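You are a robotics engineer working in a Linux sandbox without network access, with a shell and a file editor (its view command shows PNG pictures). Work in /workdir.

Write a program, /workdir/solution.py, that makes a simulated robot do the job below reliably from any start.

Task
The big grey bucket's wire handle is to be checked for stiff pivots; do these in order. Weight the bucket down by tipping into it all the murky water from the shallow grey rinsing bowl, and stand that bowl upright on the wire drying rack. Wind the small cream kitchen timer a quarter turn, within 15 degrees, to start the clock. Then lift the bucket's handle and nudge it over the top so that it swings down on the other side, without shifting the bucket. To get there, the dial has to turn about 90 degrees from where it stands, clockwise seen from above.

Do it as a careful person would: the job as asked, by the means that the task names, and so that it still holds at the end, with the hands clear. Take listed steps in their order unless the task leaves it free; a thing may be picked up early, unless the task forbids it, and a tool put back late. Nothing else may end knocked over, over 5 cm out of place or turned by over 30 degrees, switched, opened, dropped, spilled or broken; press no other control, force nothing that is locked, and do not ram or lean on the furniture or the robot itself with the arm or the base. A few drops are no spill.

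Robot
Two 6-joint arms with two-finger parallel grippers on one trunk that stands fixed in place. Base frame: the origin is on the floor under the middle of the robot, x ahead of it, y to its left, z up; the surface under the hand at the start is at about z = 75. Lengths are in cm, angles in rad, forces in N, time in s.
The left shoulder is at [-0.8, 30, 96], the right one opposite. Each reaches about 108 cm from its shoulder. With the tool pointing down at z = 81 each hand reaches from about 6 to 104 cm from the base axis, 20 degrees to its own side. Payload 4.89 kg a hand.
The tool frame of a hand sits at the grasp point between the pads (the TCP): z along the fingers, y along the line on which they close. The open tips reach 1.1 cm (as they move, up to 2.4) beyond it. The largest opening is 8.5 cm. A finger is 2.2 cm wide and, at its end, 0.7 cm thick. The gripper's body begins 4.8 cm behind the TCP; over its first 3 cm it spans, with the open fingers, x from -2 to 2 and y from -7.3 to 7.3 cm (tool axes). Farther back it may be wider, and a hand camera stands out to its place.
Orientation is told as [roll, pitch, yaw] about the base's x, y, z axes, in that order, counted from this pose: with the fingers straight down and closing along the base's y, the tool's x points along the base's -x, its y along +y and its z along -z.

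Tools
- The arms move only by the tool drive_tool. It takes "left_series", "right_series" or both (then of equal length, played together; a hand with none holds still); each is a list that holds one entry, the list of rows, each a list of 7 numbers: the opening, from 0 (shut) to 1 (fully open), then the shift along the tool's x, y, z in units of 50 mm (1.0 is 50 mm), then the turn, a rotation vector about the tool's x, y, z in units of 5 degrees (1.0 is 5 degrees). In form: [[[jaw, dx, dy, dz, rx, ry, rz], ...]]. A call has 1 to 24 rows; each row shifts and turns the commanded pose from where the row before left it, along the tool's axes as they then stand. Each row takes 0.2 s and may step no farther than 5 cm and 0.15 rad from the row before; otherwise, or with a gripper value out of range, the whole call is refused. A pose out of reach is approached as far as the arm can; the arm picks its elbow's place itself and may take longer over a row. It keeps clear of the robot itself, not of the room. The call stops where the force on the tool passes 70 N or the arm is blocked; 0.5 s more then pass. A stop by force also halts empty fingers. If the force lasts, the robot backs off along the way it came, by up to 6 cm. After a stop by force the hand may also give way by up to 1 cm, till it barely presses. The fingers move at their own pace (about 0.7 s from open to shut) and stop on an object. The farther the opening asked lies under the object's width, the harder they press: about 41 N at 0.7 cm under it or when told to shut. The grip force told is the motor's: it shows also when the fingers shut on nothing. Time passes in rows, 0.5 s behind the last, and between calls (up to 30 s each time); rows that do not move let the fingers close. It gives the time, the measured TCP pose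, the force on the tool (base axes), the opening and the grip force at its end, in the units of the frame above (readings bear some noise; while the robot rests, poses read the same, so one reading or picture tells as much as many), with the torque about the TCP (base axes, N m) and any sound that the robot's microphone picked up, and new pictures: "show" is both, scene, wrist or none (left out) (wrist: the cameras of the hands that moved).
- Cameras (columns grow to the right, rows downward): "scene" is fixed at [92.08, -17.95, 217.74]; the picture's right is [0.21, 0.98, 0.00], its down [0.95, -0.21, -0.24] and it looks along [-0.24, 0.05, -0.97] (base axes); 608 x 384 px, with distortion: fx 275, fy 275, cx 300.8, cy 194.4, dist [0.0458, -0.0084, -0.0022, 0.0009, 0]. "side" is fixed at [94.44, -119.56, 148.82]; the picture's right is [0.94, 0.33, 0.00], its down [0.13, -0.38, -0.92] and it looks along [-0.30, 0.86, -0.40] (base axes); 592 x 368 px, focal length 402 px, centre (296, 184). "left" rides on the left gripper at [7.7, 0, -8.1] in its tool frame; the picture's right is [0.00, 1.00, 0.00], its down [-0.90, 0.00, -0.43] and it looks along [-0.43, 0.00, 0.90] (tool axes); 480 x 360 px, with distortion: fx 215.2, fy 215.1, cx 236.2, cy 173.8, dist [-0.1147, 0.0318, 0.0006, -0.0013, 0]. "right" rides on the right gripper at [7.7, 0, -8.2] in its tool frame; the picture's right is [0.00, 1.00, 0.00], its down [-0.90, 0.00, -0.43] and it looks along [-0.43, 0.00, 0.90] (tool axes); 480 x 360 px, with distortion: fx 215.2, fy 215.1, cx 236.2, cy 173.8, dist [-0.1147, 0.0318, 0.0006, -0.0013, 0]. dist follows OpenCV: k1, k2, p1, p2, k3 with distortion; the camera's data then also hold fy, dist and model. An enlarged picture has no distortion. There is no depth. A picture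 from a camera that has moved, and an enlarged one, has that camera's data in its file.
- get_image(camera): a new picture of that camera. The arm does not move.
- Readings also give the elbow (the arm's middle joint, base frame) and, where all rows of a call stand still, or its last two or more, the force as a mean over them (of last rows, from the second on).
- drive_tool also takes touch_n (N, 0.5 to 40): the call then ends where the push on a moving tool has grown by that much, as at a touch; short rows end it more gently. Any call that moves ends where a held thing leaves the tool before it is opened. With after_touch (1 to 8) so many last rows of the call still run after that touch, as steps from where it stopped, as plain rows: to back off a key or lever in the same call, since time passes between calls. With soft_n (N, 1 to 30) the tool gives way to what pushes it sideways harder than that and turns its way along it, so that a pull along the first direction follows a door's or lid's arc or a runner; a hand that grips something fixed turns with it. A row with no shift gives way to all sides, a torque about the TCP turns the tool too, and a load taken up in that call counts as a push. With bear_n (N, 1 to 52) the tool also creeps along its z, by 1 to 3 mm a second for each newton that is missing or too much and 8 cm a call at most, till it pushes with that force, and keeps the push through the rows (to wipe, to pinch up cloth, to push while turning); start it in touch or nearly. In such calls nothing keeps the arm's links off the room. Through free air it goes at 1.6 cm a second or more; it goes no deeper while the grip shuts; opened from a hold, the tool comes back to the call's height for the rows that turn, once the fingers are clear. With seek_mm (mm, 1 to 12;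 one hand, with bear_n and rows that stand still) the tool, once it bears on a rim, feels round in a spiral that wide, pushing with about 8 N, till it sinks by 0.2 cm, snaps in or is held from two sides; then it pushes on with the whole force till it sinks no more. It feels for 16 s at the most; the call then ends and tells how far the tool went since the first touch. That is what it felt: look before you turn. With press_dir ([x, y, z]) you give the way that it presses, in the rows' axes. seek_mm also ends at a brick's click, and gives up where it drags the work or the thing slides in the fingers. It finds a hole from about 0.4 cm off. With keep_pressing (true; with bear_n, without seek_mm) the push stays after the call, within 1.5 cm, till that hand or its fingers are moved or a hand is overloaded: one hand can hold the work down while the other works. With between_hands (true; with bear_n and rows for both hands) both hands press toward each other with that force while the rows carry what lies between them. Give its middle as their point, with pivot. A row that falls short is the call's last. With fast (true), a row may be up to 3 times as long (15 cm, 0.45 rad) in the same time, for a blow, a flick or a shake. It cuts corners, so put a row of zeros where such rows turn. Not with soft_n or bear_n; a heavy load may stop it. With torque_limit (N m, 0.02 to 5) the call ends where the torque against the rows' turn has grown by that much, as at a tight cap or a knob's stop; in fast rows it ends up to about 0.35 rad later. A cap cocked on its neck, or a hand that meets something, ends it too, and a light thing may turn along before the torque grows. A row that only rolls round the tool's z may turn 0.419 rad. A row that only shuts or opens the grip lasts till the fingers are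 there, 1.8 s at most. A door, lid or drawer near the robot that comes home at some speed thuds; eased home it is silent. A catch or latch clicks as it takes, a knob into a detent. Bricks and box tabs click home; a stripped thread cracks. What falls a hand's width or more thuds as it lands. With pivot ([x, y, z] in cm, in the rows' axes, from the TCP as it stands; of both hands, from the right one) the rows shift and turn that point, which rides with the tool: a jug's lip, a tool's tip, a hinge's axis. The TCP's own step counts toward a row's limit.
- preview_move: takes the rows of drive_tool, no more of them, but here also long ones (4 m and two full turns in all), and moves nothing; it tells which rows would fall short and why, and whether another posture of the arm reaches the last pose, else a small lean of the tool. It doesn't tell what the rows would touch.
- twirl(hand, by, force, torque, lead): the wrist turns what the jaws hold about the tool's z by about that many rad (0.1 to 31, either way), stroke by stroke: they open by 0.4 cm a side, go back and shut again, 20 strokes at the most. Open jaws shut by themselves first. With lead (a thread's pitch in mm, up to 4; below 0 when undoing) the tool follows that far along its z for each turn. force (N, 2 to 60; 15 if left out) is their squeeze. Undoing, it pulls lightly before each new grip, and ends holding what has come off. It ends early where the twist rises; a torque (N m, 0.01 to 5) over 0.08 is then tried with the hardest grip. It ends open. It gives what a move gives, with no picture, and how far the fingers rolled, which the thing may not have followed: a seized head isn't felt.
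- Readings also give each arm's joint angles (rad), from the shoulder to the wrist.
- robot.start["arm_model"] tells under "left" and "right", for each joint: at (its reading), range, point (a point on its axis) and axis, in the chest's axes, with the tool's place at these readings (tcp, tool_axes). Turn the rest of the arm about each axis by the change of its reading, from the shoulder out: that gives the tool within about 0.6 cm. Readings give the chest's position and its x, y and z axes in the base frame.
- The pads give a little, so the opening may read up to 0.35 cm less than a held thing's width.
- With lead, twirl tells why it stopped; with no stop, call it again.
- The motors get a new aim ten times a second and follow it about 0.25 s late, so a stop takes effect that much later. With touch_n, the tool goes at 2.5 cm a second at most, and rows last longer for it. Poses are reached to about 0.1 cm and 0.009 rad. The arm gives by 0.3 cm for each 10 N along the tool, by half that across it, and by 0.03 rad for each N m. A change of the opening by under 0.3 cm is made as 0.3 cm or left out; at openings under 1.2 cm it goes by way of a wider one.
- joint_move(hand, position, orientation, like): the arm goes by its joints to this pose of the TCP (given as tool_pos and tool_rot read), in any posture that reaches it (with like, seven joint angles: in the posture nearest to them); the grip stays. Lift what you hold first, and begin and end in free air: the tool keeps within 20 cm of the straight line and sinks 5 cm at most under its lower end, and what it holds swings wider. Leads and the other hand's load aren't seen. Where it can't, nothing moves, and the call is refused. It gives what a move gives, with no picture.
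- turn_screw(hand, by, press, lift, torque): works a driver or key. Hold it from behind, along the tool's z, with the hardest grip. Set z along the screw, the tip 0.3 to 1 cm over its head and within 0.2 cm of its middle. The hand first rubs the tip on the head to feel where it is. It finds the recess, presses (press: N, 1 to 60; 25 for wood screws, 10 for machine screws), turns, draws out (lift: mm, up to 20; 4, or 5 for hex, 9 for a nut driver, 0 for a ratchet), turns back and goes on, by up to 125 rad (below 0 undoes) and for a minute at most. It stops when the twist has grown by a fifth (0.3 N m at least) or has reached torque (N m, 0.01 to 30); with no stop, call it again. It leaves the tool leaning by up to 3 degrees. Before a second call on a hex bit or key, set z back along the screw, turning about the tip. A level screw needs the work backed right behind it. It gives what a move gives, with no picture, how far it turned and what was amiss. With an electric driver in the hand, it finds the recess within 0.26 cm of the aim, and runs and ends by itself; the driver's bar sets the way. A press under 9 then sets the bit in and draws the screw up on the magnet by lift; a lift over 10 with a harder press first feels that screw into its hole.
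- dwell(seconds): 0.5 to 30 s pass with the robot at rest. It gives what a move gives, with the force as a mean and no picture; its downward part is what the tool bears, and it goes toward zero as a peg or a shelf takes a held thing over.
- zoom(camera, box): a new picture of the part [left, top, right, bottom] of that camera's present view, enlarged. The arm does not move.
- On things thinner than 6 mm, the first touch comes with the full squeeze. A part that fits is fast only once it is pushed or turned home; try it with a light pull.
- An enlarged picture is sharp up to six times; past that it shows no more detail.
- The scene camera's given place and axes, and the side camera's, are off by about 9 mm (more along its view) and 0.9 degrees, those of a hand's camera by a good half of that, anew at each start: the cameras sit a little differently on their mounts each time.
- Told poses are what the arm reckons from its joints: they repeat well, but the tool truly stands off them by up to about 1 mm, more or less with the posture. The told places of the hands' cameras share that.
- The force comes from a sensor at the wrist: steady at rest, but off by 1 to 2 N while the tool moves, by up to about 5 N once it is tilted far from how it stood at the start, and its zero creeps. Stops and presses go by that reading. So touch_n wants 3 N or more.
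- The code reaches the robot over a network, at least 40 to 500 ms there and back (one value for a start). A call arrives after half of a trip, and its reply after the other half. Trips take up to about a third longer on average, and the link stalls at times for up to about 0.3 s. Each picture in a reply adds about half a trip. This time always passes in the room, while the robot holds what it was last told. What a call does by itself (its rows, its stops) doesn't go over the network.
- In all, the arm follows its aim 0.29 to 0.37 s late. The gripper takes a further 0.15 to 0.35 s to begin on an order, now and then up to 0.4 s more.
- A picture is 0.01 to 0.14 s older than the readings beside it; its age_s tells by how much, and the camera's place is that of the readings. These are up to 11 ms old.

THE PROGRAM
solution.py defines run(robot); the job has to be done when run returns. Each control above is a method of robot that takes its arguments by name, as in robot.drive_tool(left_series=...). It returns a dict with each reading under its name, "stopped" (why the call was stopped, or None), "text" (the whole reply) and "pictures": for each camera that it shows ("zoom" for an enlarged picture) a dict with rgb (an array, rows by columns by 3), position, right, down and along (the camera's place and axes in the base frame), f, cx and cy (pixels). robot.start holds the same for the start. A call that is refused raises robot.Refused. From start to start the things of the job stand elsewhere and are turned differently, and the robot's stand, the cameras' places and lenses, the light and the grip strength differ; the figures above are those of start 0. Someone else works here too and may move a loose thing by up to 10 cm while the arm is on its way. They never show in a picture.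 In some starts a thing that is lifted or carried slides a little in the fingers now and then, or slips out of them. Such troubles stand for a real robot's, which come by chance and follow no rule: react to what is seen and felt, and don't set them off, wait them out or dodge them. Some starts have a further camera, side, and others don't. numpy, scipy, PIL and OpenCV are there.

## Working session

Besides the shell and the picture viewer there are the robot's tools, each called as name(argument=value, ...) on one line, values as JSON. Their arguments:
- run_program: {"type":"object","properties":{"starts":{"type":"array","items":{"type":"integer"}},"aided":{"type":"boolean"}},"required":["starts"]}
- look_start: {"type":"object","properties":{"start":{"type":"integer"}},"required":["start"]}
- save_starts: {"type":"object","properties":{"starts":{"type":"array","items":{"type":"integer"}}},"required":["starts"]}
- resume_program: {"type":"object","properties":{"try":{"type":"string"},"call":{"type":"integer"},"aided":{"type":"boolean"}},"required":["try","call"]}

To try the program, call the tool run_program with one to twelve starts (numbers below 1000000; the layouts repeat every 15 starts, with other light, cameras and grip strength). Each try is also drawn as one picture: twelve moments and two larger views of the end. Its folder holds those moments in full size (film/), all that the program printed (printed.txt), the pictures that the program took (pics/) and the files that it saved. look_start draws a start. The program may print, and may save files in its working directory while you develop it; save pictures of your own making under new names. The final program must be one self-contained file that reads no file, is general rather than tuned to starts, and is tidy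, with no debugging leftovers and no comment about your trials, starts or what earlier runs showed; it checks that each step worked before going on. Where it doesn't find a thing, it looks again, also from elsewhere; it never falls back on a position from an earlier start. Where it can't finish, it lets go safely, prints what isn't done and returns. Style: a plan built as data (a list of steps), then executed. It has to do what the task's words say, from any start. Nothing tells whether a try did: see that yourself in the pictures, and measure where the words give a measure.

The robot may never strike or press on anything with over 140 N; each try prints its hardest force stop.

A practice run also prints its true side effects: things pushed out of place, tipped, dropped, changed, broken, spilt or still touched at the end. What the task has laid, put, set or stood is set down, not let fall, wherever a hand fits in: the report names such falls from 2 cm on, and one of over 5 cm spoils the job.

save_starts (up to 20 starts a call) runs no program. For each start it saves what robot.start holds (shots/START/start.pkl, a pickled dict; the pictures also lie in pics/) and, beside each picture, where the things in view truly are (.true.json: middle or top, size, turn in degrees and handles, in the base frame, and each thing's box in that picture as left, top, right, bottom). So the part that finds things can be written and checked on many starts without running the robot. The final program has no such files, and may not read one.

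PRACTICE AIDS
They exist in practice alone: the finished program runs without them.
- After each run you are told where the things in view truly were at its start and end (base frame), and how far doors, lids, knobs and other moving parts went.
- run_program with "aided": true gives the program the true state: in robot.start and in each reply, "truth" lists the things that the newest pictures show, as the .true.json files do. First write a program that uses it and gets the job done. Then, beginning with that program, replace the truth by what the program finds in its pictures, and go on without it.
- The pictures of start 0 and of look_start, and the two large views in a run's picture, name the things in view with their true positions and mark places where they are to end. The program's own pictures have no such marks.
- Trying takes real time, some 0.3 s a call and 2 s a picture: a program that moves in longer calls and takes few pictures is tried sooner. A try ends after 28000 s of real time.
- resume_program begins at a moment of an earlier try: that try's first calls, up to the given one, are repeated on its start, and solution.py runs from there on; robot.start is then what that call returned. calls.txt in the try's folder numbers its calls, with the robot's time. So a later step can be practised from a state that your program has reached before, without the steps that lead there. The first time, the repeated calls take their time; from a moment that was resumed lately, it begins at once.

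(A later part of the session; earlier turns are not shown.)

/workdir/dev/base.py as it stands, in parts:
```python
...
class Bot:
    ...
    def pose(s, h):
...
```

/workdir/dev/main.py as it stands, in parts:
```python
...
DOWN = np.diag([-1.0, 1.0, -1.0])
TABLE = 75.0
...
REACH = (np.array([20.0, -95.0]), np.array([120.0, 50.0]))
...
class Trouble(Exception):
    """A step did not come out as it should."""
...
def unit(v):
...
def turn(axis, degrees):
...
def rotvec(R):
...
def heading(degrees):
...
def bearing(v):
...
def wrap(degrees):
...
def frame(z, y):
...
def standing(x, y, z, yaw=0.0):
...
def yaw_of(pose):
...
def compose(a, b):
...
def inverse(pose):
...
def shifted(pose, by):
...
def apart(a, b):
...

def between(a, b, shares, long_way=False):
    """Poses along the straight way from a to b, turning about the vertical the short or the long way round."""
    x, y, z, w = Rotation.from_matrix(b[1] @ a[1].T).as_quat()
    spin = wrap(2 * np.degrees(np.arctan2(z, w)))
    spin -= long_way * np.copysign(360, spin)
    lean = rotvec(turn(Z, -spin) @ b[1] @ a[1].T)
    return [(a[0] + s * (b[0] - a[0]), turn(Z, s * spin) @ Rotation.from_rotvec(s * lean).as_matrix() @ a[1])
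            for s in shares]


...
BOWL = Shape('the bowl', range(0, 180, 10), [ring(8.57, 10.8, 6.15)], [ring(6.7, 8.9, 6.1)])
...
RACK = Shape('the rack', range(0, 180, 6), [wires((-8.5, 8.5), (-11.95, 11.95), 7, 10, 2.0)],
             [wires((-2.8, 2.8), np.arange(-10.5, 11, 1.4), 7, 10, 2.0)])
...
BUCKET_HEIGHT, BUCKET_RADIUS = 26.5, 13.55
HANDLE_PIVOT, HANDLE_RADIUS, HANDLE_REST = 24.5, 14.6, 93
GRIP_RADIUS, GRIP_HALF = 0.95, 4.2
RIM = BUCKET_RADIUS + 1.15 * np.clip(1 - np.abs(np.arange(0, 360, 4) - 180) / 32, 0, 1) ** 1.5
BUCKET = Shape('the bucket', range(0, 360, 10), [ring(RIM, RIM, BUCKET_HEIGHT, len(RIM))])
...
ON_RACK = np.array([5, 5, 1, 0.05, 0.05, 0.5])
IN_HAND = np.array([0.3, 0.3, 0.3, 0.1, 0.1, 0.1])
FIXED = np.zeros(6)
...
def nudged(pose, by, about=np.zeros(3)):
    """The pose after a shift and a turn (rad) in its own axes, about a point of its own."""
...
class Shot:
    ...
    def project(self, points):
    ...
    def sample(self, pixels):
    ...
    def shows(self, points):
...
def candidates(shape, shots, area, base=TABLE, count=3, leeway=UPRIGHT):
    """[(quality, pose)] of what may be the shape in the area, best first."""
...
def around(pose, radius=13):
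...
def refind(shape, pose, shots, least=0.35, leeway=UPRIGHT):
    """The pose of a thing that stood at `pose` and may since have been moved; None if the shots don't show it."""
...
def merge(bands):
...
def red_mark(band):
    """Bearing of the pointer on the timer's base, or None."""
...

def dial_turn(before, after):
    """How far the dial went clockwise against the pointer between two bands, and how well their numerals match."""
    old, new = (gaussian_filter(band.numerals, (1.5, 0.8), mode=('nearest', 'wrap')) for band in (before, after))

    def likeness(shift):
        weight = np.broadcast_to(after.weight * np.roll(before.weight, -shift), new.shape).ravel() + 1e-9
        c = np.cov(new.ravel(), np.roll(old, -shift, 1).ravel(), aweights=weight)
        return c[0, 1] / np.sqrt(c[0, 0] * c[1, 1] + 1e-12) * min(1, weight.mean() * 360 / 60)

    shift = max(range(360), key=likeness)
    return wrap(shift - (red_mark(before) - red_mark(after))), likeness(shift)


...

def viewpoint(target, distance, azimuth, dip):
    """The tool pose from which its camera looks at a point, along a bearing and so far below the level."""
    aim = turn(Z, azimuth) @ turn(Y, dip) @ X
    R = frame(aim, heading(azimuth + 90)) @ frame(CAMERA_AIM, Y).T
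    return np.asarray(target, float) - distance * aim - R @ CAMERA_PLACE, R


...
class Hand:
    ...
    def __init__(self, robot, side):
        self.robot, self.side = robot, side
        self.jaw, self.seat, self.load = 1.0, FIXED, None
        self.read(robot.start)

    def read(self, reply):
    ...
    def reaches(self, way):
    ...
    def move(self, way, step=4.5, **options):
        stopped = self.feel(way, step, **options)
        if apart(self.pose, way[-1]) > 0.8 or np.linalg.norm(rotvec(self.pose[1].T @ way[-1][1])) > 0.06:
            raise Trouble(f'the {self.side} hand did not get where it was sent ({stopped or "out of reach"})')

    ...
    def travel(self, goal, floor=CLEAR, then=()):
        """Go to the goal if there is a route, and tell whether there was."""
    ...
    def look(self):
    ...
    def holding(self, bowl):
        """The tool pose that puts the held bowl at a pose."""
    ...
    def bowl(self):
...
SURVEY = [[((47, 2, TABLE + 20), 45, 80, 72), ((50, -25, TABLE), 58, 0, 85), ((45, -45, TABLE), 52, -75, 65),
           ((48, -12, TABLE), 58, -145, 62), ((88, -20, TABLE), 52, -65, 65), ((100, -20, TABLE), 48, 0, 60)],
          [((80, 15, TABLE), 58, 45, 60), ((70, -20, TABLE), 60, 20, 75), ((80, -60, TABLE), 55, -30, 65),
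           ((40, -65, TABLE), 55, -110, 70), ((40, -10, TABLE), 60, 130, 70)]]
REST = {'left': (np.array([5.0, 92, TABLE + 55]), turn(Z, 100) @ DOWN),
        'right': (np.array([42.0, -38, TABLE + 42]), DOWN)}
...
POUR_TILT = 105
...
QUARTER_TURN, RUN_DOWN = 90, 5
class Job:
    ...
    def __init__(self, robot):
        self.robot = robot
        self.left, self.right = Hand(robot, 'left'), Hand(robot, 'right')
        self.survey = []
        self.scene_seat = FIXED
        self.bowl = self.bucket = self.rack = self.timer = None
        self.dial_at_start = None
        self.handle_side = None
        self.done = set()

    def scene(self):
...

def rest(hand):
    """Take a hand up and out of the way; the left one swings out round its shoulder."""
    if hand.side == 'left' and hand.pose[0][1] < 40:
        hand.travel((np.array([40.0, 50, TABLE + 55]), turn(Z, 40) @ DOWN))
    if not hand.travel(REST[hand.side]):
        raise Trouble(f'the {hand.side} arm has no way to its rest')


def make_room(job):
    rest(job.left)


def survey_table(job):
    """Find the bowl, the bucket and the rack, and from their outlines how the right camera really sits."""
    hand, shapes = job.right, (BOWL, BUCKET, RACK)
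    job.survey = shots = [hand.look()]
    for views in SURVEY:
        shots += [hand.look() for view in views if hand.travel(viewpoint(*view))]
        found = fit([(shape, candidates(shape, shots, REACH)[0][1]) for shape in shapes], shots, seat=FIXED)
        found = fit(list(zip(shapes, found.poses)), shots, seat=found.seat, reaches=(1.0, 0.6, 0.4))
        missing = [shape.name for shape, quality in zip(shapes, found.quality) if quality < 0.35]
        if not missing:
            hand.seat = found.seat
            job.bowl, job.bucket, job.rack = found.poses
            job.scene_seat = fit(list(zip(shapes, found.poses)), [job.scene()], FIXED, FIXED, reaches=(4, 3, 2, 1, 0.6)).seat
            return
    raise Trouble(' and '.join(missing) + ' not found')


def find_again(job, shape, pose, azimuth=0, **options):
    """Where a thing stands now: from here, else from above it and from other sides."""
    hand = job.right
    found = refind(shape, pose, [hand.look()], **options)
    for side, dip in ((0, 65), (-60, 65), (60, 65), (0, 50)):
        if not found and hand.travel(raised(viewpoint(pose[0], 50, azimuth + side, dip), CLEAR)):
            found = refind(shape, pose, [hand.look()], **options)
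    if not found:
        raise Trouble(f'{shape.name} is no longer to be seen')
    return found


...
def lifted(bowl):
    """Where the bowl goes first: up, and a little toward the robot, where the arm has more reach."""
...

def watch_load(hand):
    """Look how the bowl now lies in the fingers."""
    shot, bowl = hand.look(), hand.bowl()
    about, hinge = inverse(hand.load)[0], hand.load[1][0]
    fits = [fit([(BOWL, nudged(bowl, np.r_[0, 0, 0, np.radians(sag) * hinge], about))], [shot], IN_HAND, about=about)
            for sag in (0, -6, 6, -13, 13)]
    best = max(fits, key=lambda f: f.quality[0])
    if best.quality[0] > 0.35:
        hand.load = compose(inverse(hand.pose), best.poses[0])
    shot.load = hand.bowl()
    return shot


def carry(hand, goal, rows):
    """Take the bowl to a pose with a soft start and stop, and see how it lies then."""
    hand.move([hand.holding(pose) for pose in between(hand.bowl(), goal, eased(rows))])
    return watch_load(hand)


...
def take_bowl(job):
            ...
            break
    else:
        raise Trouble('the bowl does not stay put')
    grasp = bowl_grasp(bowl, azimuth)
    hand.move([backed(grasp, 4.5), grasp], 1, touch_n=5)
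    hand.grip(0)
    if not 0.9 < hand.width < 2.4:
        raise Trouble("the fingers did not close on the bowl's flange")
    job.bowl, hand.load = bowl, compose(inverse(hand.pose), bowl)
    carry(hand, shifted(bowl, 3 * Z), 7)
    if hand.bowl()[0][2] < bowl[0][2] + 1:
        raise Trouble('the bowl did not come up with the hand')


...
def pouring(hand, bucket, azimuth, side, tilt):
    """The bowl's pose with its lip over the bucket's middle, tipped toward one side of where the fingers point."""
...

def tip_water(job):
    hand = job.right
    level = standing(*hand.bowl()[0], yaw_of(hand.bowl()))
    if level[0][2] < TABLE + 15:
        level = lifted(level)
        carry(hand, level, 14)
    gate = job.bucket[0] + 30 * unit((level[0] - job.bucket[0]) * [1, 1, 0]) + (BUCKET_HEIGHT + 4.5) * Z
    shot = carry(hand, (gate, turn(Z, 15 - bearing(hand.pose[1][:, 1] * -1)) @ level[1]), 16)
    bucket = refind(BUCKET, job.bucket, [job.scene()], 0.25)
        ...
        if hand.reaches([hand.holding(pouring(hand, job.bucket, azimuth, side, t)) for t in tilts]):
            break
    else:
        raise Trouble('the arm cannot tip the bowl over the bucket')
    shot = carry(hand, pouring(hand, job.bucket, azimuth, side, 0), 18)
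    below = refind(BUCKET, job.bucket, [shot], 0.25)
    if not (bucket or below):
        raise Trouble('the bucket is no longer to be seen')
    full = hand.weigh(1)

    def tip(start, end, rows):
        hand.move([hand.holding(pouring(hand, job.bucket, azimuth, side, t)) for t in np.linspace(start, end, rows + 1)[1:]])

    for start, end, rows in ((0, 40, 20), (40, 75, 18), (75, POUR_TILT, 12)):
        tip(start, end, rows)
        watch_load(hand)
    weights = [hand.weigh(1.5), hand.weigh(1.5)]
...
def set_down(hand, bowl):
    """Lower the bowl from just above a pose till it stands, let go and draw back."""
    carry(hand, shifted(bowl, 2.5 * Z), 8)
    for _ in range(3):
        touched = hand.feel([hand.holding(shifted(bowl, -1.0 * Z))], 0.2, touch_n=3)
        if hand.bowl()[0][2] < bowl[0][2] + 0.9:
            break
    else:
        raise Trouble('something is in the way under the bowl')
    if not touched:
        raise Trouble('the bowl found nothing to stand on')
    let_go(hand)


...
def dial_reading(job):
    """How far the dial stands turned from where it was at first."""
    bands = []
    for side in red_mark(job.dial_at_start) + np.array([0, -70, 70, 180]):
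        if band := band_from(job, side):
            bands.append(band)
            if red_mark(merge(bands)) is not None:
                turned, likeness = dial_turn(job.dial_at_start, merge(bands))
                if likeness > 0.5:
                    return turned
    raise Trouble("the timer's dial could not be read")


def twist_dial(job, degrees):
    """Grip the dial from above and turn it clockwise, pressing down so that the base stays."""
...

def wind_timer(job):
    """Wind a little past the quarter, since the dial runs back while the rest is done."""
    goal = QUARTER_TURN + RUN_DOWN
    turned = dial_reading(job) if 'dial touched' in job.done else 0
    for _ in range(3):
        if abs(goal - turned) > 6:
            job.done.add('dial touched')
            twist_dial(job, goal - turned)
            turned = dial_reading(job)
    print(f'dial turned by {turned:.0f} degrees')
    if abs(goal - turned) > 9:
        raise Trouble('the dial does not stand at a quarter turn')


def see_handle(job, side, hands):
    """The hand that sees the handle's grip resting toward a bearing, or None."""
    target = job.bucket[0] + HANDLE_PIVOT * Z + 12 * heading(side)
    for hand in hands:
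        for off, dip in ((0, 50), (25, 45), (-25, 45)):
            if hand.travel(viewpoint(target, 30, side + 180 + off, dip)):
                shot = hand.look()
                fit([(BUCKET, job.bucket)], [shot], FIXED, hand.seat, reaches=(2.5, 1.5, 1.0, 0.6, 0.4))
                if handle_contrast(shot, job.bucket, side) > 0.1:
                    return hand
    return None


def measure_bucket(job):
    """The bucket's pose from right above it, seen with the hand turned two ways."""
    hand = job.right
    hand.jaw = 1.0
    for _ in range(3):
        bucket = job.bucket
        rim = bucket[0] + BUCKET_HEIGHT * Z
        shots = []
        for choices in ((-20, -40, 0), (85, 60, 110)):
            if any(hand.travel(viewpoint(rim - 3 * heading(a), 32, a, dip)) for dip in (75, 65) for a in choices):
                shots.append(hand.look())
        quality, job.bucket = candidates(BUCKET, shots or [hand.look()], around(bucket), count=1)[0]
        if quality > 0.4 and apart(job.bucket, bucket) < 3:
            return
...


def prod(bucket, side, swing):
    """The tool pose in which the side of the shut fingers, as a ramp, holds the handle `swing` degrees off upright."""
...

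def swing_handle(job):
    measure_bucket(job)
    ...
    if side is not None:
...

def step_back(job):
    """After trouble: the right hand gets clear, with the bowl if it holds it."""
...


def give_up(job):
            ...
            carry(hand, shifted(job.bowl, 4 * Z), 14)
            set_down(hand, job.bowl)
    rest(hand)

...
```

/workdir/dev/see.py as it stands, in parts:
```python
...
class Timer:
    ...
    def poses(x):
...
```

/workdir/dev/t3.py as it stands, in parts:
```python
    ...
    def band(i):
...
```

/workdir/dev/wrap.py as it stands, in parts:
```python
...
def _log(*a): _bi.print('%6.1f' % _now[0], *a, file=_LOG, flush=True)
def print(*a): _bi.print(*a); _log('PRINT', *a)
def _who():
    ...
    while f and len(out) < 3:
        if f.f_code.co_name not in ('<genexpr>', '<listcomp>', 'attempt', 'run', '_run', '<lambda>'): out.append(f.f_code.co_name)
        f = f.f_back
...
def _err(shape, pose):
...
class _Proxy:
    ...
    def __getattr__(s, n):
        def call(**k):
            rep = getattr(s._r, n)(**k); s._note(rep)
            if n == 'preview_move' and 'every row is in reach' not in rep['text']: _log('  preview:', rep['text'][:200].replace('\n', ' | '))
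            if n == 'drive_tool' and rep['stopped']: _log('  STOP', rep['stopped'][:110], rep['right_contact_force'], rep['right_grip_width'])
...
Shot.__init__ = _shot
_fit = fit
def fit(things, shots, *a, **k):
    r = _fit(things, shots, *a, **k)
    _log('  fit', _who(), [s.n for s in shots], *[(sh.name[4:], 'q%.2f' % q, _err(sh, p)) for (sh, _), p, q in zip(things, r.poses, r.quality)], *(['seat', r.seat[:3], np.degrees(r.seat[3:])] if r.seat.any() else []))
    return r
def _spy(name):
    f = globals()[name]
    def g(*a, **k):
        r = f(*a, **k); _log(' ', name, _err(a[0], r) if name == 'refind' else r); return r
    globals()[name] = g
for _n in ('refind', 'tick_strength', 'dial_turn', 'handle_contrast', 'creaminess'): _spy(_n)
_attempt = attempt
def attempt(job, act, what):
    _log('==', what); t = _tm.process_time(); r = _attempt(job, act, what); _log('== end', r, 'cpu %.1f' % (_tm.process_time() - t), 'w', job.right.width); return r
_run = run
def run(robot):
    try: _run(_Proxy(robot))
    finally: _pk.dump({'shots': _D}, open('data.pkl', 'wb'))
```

View /workdir/pics/a.png

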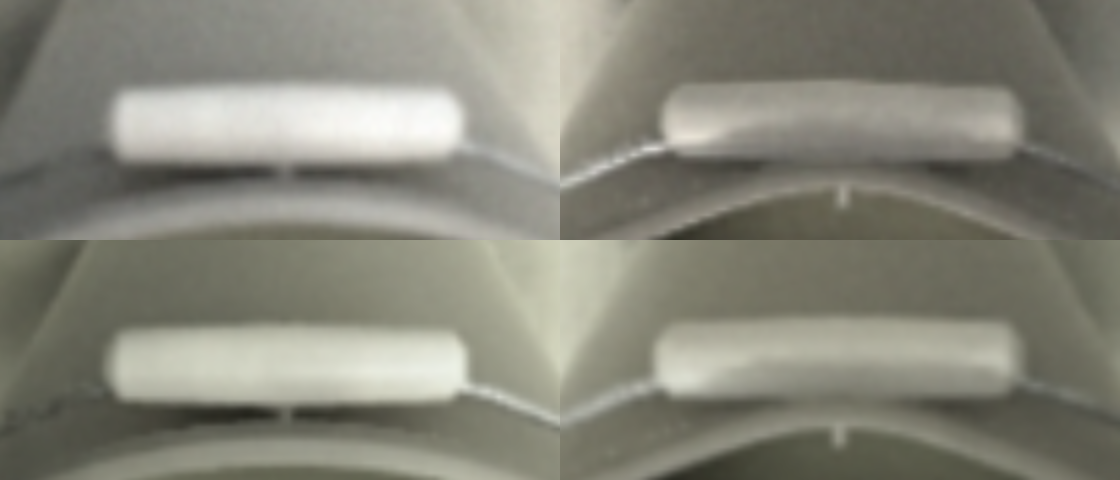

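```bash
cd /workdir/dev; cp main.py main_v1.py; python - <<'E'
s=open('main.py').read()
def rep(a,b,n=1):
    global s
    assert s.count(a)>=1,a
    s=s.replace(a,b)
def block(start,end,new):
    global s
    a=s.index(start); b=s.index(end,a); s=s[:a]+new+s[b:]
rep("GRIP_RADIUS, GRIP_HALF = 0.95, 4.2","GRIP_RADIUS, GRIP_HALF = 0.95, 4.45")
rep("IN_HAND = np.array([0.3, 0.3, 0.3, 0.1, 0.1, 0.1])","IN_HAND = np.array([0.1, 0.1, 0.1, 0.03, 0.03, 0.03])")
block("def dial_turn","def viewpoint",'''def dial_turn(before, after, expected):
    """How far the dial went clockwise against the pointer between two bands, and how well their numerals match."""
    old, new = (gaussian_filter(band.numerals, (1.5, 0.8), mode=('nearest', 'wrap')) for band in (before, after))
    base_turn = red_mark(before) - red_mark(after)

    def likeness(shift):
        weight = np.broadcast_to(after.weight * np.roll(before.weight, -shift), new.shape).ravel() + 1e-9
        c = np.cov(new.ravel(), np.roll(old, -shift, 1).ravel(), aweights=weight)
        return c[0, 1] / np.sqrt(c[0, 0] * c[1, 1] + 1e-12) * min(1, 6 * weight.mean())

    shift = max(range(360), key=lambda s: likeness(s) - abs(wrap(s - base_turn - expected)) / 900)
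    return wrap(shift - base_turn), likeness(shift)


def handle_contrast(shot, bucket, side):
    """How much brighter the handle's white grip is than the wall below and beside it, if it rests toward a bearing."""
    along = heading(side + 90)
    middle = bucket[0] + HANDLE_PIVOT * Z + HANDLE_RADIUS * turn(along, HANDLE_REST) @ Z
    up = unit(np.cross(along, middle - shot.eye))

    def brightness(lengths, heights):
        points = np.array([[middle + a * along + b * up for a in lengths] for b in heights])
        return np.median(shot.sample(shot.project(points)).mean(-1)) if shot.shows(points).mean() > 0.7 else np.nan

    body, on, below = np.linspace(-3, 3, 7), (-0.55, -0.3, 0), (-1.4, -1.8)
    steps = [brightness(body, on) - brightness(body, below)]
    for end in (-GRIP_HALF, GRIP_HALF):
        steps.append(brightness(end * np.array([0.8, 0.88]), on) - brightness(end * np.array([1.1, 1.18]), on))
    return np.nan_to_num(np.min(steps))


''')
rep("""           ((48, -12, TABLE), 58, -145, 62), ((88, -20, TABLE), 52, -65, 65), ((100, -20, TABLE), 48, 0, 60)],
          [((80, 15, TABLE), 58, 45, 60), ((70, -20, TABLE), 60, 20, 75), ((80, -60, TABLE), 55, -30, 65),
           ((40, -65, TABLE), 55, -110, 70), ((40, -10, TABLE), 60, 130, 70)]]""",
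"""           ((80, -40, TABLE), 52, -30, 65), ((90, -15, TABLE), 48, -65, 68), ((100, -20, TABLE), 48, 10, 60)],
          [((80, 15, TABLE), 58, 45, 60), ((70, -20, TABLE), 60, 20, 75), ((80, -60, TABLE), 55, -30, 65),
           ((40, -65, TABLE), 55, -110, 70), ((50, -10, TABLE), 60, 60, 70)]]""")
rep("""        self.dial_at_start = None
""","""        self.dial_at_start = self.wound = None
""")
block("def rest(hand)","def make_room",'''def rest(hand):
    """Take a hand up and out of the way; the left one swings out round its shoulder."""
    if hand.side == 'left' and hand.pose[0][1] < 40:
        hand.travel((np.array([40.0, 50, TABLE + 55]), turn(Z, 40) @ DOWN))
    if apart(hand.pose, REST[hand.side]) > 2 and not hand.travel(REST[hand.side]):
        raise Trouble(f'the {hand.side} arm has no way to its rest')


''')
block("def survey_table","def find_again",'''def survey_table(job):
    """Find the bowl, the bucket and the rack, and from their outlines how the cameras really sit."""
    hand, shapes = job.right, (BOWL, BUCKET, RACK)
    job.survey = shots = [hand.look()]
    for views in SURVEY:
        shots += [hand.look() for view in views if hand.travel(viewpoint(*view))]
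        areas = [REACH] * len(shapes)
        for _ in range(2):
            guesses = [(shape, candidates(shape, shots, area)[0][1]) for shape, area in zip(shapes, areas)]
            found = fit(guesses, shots, seat=hand.seat)
            hand.seat = found.seat
            areas = [around(pose) if quality > 0.5 else REACH for pose, quality in zip(found.poses, found.quality)]
        missing = [shape.name for shape, quality in zip(shapes, found.quality) if quality < 0.4]
        if not missing:
            job.bowl, job.bucket, job.rack = found.poses
            job.scene_seat = fit(list(zip(shapes, found.poses)), [job.scene()], FIXED, FIXED, reaches=(4, 3, 2, 1, 0.6)).seat
            return
    raise Trouble(' and '.join(missing) + ' not found')


''')
block("def watch_load","def carry",'''def watch_load(hand):
    """Look how the bowl lies in the fingers, where it may sag about the flange."""
    shot = hand.look()
    about, hinge = inverse(hand.grasped)[0], np.r_[0, 0, 0, hand.grasped[1][0]]
    guesses = [nudged(compose(hand.pose, hand.grasped), np.radians(sag) * hinge, about) for sag in range(-16, 17, 4)]
    fits = [fit([(BOWL, guess)], [shot], IN_HAND, about=about, reaches=(1.0, 0.6, 0.4)) for guess in guesses]
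    best = max(fits, key=lambda f: f.quality[0] - 0.5 * angle_between(f.poses[0], hand.bowl()))
    if best.quality[0] > 0.4:
        hand.load = compose(inverse(hand.pose), best.poses[0])
    shot.load = hand.bowl()
    return shot


''')
rep('''def between(a, b''','''def angle_between(a, b):
    """The turn from one pose to the other, in rad."""
    return np.linalg.norm(rotvec(a[1].T @ b[1]))


def between(a, b''')
rep("np.linalg.norm(rotvec(self.pose[1].T @ way[-1][1])) > 0.06","angle_between(self.pose, way[-1]) > 0.06")
rep("""One arm with its gripper and camera; `load` is the held bowl's pose in the tool frame.\"\"\"""","""One arm with its gripper and camera; the held bowl lay at `grasped` in the tool frame and now lies at `load`.\"\"\"""")
rep("self.jaw, self.seat, self.load = 1.0, FIXED, None","self.jaw, self.seat = 1.0, FIXED\n        self.load = self.grasped = None")
rep("    job.bowl, hand.load = bowl, compose(inverse(hand.pose), bowl)\n","    job.bowl = bowl\n    hand.load = hand.grasped = compose(inverse(hand.pose), bowl)\n")
block("def tip_water","    full = hand.weigh",'''def bring_over_bucket(job):
    """Carry the bowl level to where the pouring starts; gives the bearing and side to pour with."""
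    hand = job.right
    level = standing(*hand.bowl()[0], yaw_of(hand.bowl()))
    if level[0][2] < TABLE + 15:
        level = lifted(level)
        carry(hand, level, 14)
    gate = job.bucket[0] + 30 * unit((level[0] - job.bucket[0]) * [1, 1, 0]) + (BUCKET_HEIGHT + 4.5) * Z
    shot = carry(hand, (gate, turn(Z, 15 - bearing(-hand.pose[1][:, 1])) @ level[1]), 16)
    way = None
    for _ in range(4):
        seen = refind(BUCKET, job.bucket, [shot, job.scene()], 0.25)
        if not seen:
            raise Trouble('the bucket is no longer to be seen')
        if apart(seen, job.bucket) > 2:
            job.bucket = seen
        elif way:
            return way
        for way in ((-5, -75), (10, -75), (-20, -75), (10, -55), (30, -75), (-40, -20), (0, 0)):
            if hand.reaches([hand.holding(pouring(hand, job.bucket, *way, t)) for t in np.linspace(0, POUR_TILT, 6)]):
                break
        else:
            raise Trouble('the arm cannot tip the bowl over the bucket')
        shot = carry(hand, pouring(hand, job.bucket, *way, 0), 18)
    raise Trouble('the bucket does not stay put')


def tip_water(job):
    hand = job.right
    azimuth, side = bring_over_bucket(job)
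''')
rep("shifted(bowl, -1.0 * Z))], 0.2","shifted(bowl, -2 * Z))], 0.2")
rep("bowl[0][2] + 0.9:","bowl[0][2] + 1.4:")
rep("turned, likeness = dial_turn(job.dial_at_start, merge(bands))\n                if likeness > 0.5:","turned, likeness = dial_turn(job.dial_at_start, merge(bands), job.wound)\n                if likeness > 0.7:")
block("def wind_timer","def measure_bucket",'''def wind_timer(job):
    """Wind a little past the quarter, since the dial runs back while the rest is done."""
    goal = QUARTER_TURN + RUN_DOWN
    turned = 0 if job.wound is None else dial_reading(job)
    for _ in range(3):
        if abs(goal - turned) > 7:
            job.wound = goal
            twist_dial(job, goal - turned)
            turned = dial_reading(job)
    print(f'dial turned by {turned:.0f} degrees')
    if abs(goal - turned) > 9:
        raise Trouble('the dial does not stand at a quarter turn')


def hand_for(job, side):
    """The hand that works on one side of the bucket, with the other one out of its way."""
    hand, other = (job.left, job.right) if heading(side)[1] > 0.5 else (job.right, job.left)
    rest(other)
    return hand


def see_handle(job, side):
    """The bearing near `side` toward which the handle's grip is seen to rest, or None."""
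    hand = hand_for(job, side)
    hand.jaw = 1.0
    target = job.bucket[0] + HANDLE_PIVOT * Z + 12 * heading(side)
    for off, dip in ((0, 45), (0, 55), (20, 45), (-20, 45)):
        if hand.travel(viewpoint(target, 30, side + 180 + off, dip)):
            shot = hand.look()
            fit([(BUCKET, job.bucket)], [shot], FIXED, hand.seat, reaches=(2.5, 1.5, 1.0, 0.6, 0.4))
            sides = side + np.arange(-12, 12.1, 0.5)
            contrast = np.array([handle_contrast(shot, job.bucket, s) for s in sides])
            if contrast.max() > 0.1:
                return np.median(sides[contrast > contrast.max() / 2])
    return None


''')
block("def swing_handle","def step_back",'''def push_over(job, side):
    """Slide the shut fingers under the grip, and let it ride up them and over the top."""
    hand, out, bucket = hand_for(job, side), heading(side), job.bucket
    under = shifted(prod(bucket, side, HANDLE_REST), -Z)
    rise = [prod(bucket, side, swing) for swing in np.linspace(HANDLE_REST, 60, 12)]
    over = [prod(bucket, side, swing) for swing in np.linspace(56, -15, 19)]
    hand.jaw = 0
    if not hand.travel(shifted(under, 5 * out + 5 * Z), then=[under, *rise[::5], *over[::6]]):
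        raise Trouble("the bucket's handle is out of reach")
    hand.move([shifted(under, 3 * out)])
    seen = refind(BUCKET, bucket, [job.scene()], 0.3)
    if seen and apart(seen, bucket) > 2:
        raise Trouble('the bucket has been moved')
    hand.move([under], 0.7, touch_n=4)
    hand.move(rise)
    hand.move(over)
    hand.move([shifted(hand.pose, 5 * out + 6 * Z)], 1.5)


def swing_handle(job):
    measure_bucket(job)
    sides = yaw_of(job.bucket) + np.array([0, 180])
    if job.handle_side is not None:
        sides = [side for side in sides if abs(wrap(side - job.handle_side)) < 90]
    seen = next((s for side in sides if (s := see_handle(job, side)) is not None), None)
    if seen is not None:
        job.handle_side = seen
        push_over(job, seen)
    if job.handle_side is None:
        raise Trouble("the bucket's handle not found")
    if see_handle(job, job.handle_side + 180) is None:
        raise Trouble('the handle does not hang on the other side')


def withdraw(job):
    rest(job.left)
    rest(job.right)


''')
rep("""    hand, out, bucket = hand_for""","""    hand, out, bucket = hand_for""")
rep("""    hand = job.right
    hand.jaw = 1.0
    for _ in range(3):
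        bucket = job.bucket""","""    rest(job.left)
    hand = job.right
    hand.jaw = 1.0
    for _ in range(3):
        bucket = job.bucket""")
rep("""            set_down(hand, job.bowl)
    rest(hand)""","""            set_down(hand, job.bowl)
    withdraw(job)""")
open('main.py','w').write(s)

w=open('wrap.py').read()
a=w.index("_fit = fit"); b=w.index("_attempt = attempt")
w=w[:a]+'''_fit = fit
def _f(e): return None if e is None else ' '.join(str(x) for x in e)
def fit(things, shots, *a, **k):
    r = _fit(things, shots, *a, **k); who = _who()
    if not who.startswith(('candidates', 'watch_load', 'refind')):
        _log('  fit', who.split('<')[0], [s.n for s in shots][-3:], *['| %s q%.2f %s' % (sh.name[4:], q, _f(_err(sh, p))) for (sh, _), p, q in zip(things, r.poses, r.quality)], *(['seat', r.seat[:3], np.degrees(r.seat[3:])] if r.seat.any() else []))
    _Q.append(r.quality[0])
    return r
_Q = []
def _spy(name):
    f = globals()[name]
    def g(*a, **k):
        del _Q[:]; r = f(*a, **k)
        if name == 'refind': _log('  refind', _who().split('<')[0], a[0].name[4:], [s.n for s in a[2]], np.array(_Q), _f(_err(a[0], r)))
        elif name == 'watch_load': _log('  watch', r.n, np.array(_Q), _f(_err(BOWL, r.load)), 'sag %.1f' % np.degrees(angle_between(a[0].load, a[0].grasped)))
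        elif name == 'see_handle': _log('  see_handle %.0f' % a[1], r, 'contrast %.2f' % max(_C or [-9])); del _C[:]
        elif name == 'handle_contrast': _C.append(r)
        else: _log(' ', name, np.array(r))
        return r
    globals()[name] = g
_C = []
for _n in ('refind', 'tick_strength', 'dial_turn', 'handle_contrast', 'watch_load', 'see_handle'): _spy(_n)
'''+w[b:]
w=w.replace("'<genexpr>', '<listcomp>',","'<genexpr>', '<listcomp>', 'g',").replace("rep['text'][:200]","rep['text'][:120]")
open('wrap.py','w').write(w)
E
cat main.py wrap.py > ../solution.py; python -c "import main"
```

```text
(no output)
```

run_program(starts=[30,31,38,35], aided=true)

```text
start 30: the program ran to its end; ended at 212 s after 129 calls; force stops 0; side effects: none; picture: runs/013_start30/film.png
truly, at the start (base frame, cm): grey rinsing bowl middle [104.7, -17.0, 78.2], turned -50.0 degrees; slop bucket middle [44.6, 9.9, 88.2], turned -1.0 degrees; wire drying rack top [43.0, -18.0, 77.2], turned -90.0 degrees; dial middle [40.9, -62.6, 79.8], turned to 0.0 degrees (shut 0.0, open 355.0); slop bucket handle middle [44.3, -3.4, 98.8], turned to 93.0 degrees (shut 93.0, open -93.0)
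truly, at the end (base frame, cm): grey rinsing bowl middle [42.9, -17.9, 80.4], turned 91.0 degrees; slop bucket middle [44.6, 9.9, 88.2], turned -1.0 degrees; wire drying rack top [43.0, -18.0, 77.2], turned -90.0 degrees; dial middle [41.1, -62.4, 79.8], turned to 89.0 degrees (shut 0.0, open 355.0); slop bucket handle middle [44.9, 23.2, 98.8], turned to -93.0 degrees (shut 93.0, open -93.0); leopard spotted pot middle [69.7, -28.7, 84.5], turned -90.0 degrees
truly, parts that move: dial turns from 0 (shut) to 355 (open) degrees: 0 at the start, 0 to 94.8 on the way, 89 at the end; slop bucket handle turns from 93 (shut) to -93 (open) degrees: 93 at the start, -93 to 93 on the way, -93 at the end; lilac turntable turns from 0 (shut) to 360 (open) degrees: -0 at the start, -0 to -0 on the way, -0 at the end; kitchen scale tare button slides from 0 (shut) to 2 (open) mm: -0 at the start, -0 to -0 on the way, -0 at the end
bowl tipped to 105 degrees, about 360 ml poured
dial turned by 94 degrees
all done

start 31: the program ran to its end; ended at 207 s after 128 calls; force stops 0; side effects: none; picture: runs/013_start31/film.png
truly, at the start (base frame, cm): grey rinsing bowl middle [104.7, -22.0, 78.2], turned -50.0 degrees; slop bucket middle [47.7, 8.9, 88.2], turned 12.0 degrees; wire drying rack top [43.0, -23.0, 77.2], turned -90.0 degrees; dial middle [43.9, -41.9, 79.8], turned to 0.0 degrees (shut 0.0, open 355.0); slop bucket handle middle [50.5, -4.1, 98.8], turned to 93.0 degrees (shut 93.0, open -93.0)
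truly, at the end (base frame, cm): grey rinsing bowl middle [42.7, -23.1, 80.4], turned 91.0 degrees; slop bucket middle [47.7, 8.9, 88.2], turned 12.0 degrees; wire drying rack top [43.0, -23.0, 77.2], turned -90.0 degrees; dial middle [43.9, -41.9, 79.8], turned to 88.8 degrees (shut 0.0, open 355.0); slop bucket handle middle [44.9, 21.9, 98.8], turned to -93.0 degrees (shut 93.0, open -93.0); kitchen timer middle [43.9, -41.9, 76.7], turned 66.0 degrees; wire drying rack middle [43.0, -23.0, 76.1], turned -90.0 degrees; leopard spotted pot middle [69.7, -33.7, 84.5], turned -90.0 degrees
truly, parts that move: dial turns from 0 (shut) to 355 (open) degrees: 0 at the start, 0 to 94.6 on the way, 88.8 at the end; slop bucket handle turns from 93 (shut) to -93 (open) degrees: 93 at the start, -93 to 93 on the way, -93 at the end; lilac turntable turns from 0 (shut) to 360 (open) degrees: -0 at the start, -0 to -0 on the way, -0 at the end; kitchen scale tare button slides from 0 (shut) to 2 (open) mm: -0 at the start, -0 to -0 on the way, -0 at the end
bowl tipped to 105 degrees, about 360 ml poured
dial turned by 94 degrees
all done

start 38: the program ran to its end; ended at 246 s after 184 calls; force stops 0; side effects: none; picture: runs/013_start38/film.png
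truly, at the start (base frame, cm): grey rinsing bowl middle [99.7, -22.0, 78.2], turned -50.0 degrees; slop bucket middle [45.0, 6.3, 88.2], turned -88.0 degrees; wire drying rack top [38.0, -23.0, 77.2], turned -90.0 degrees; dial middle [40.5, -44.9, 79.8], turned to 0.0 degrees (shut 0.0, open 355.0); slop bucket handle middle [31.7, 5.7, 98.8], turned to 93.0 degrees (shut 93.0, open -93.0)
truly, at the end (base frame, cm): grey rinsing bowl middle [37.8, -23.1, 80.4], turned 90.0 degrees; slop bucket middle [45.0, 6.3, 88.2], turned -88.0 degrees; wire drying rack top [38.0, -23.0, 77.2], turned -90.0 degrees; dial middle [40.5, -45.0, 79.8], turned to 84.7 degrees (shut 0.0, open 355.0); slop bucket handle middle [58.3, 6.9, 98.8], turned to -93.0 degrees (shut 93.0, open -93.0); leopard spotted pot middle [64.7, -33.7, 84.5], turned -90.0 degrees; kitchen timer middle [40.5, -45.0, 76.7], turned -2.0 degrees; wire drying rack middle [38.0, -23.0, 76.1], turned -90.0 degrees; lilac turntable middle [63.9, -35.4, 78.2], turned to -0.0 degrees (shut 0.0, open 360.0)
truly, parts that move: dial turns from 0 (shut) to 355 (open) degrees: 0 at the start, 0 to 94.1 on the way, 84.7 at the end; slop bucket handle turns from 93 (shut) to -93 (open) degrees: 93 at the start, -93 to 93 on the way, -93 at the end; lilac turntable turns from 0 (shut) to 360 (open) degrees: -0 at the start, -0 to -0 on the way, -0 at the end; kitchen scale tare button slides from 0 (shut) to 2 (open) mm: -0 at the start, -0 to -0 on the way, -0 at the end
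bowl tipped to 105 degrees, about 340 ml poured
dial turned by 95 degrees
swing the bucket's handle over: the handle does not hang on the other side
swing the bucket's handle over: the handle does not hang on the other side
swing the bucket's handle over: the handle does not hang on the other side
not done: swing the bucket's handle over; take the hands clear

start 35: the program ran to its end; ended at 220 s after 126 calls; force stops 0; side effects: none; picture: runs/013_start35/film.png
truly, at the start (base frame, cm): grey rinsing bowl middle [99.7, -22.0, 78.2], turned -50.0 degrees; slop bucket middle [47.0, 10.0, 88.2], turned 0.0 degrees; wire drying rack top [38.0, -23.0, 77.2], turned -90.0 degrees; dial middle [37.0, -40.3, 79.8], turned to 0.0 degrees (shut 0.0, open 355.0); slop bucket handle middle [47.0, -3.3, 98.8], turned to 93.0 degrees (shut 93.0, open -93.0)
truly, at the end (base frame, cm): grey rinsing bowl middle [38.0, -23.2, 80.4], turned 94.0 degrees; slop bucket middle [47.0, 10.0, 88.2], turned 0.0 degrees; wire drying rack top [38.0, -23.0, 77.2], turned -90.0 degrees; dial middle [36.9, -40.4, 79.8], turned to 88.8 degrees (shut 0.0, open 355.0); slop bucket handle middle [47.0, 23.3, 98.8], turned to -93.0 degrees (shut 93.0, open -93.0); leopard spotted pot middle [64.7, -33.7, 84.5], turned -90.0 degrees; kitchen timer middle [36.9, -40.4, 76.7], turned 3.0 degrees; wire drying rack middle [38.0, -23.0, 76.1], turned -90.0 degrees; lilac turntable middle [63.9, -35.4, 78.2], turned to -0.0 degrees (shut 0.0, open 360.0)
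truly, parts that move: dial turns from 0 (shut) to 355 (open) degrees: 0 at the start, 0 to 94.9 on the way, 88.8 at the end; slop bucket handle turns from 93 (shut) to -93 (open) degrees: 93 at the start, -93 to 93 on the way, -93 at the end; lilac turntable turns from 0 (shut) to 360 (open) degrees: -0 at the start, -0 to -0 on the way, -0 at the end; kitchen scale tare button slides from 0 (shut) to 2 (open) mm: -0 at the start, -0 to -0 on the way, -0 at the end
bowl tipped to 105 degrees, about 360 ml poured
dial turned by 95 degrees
all done
```

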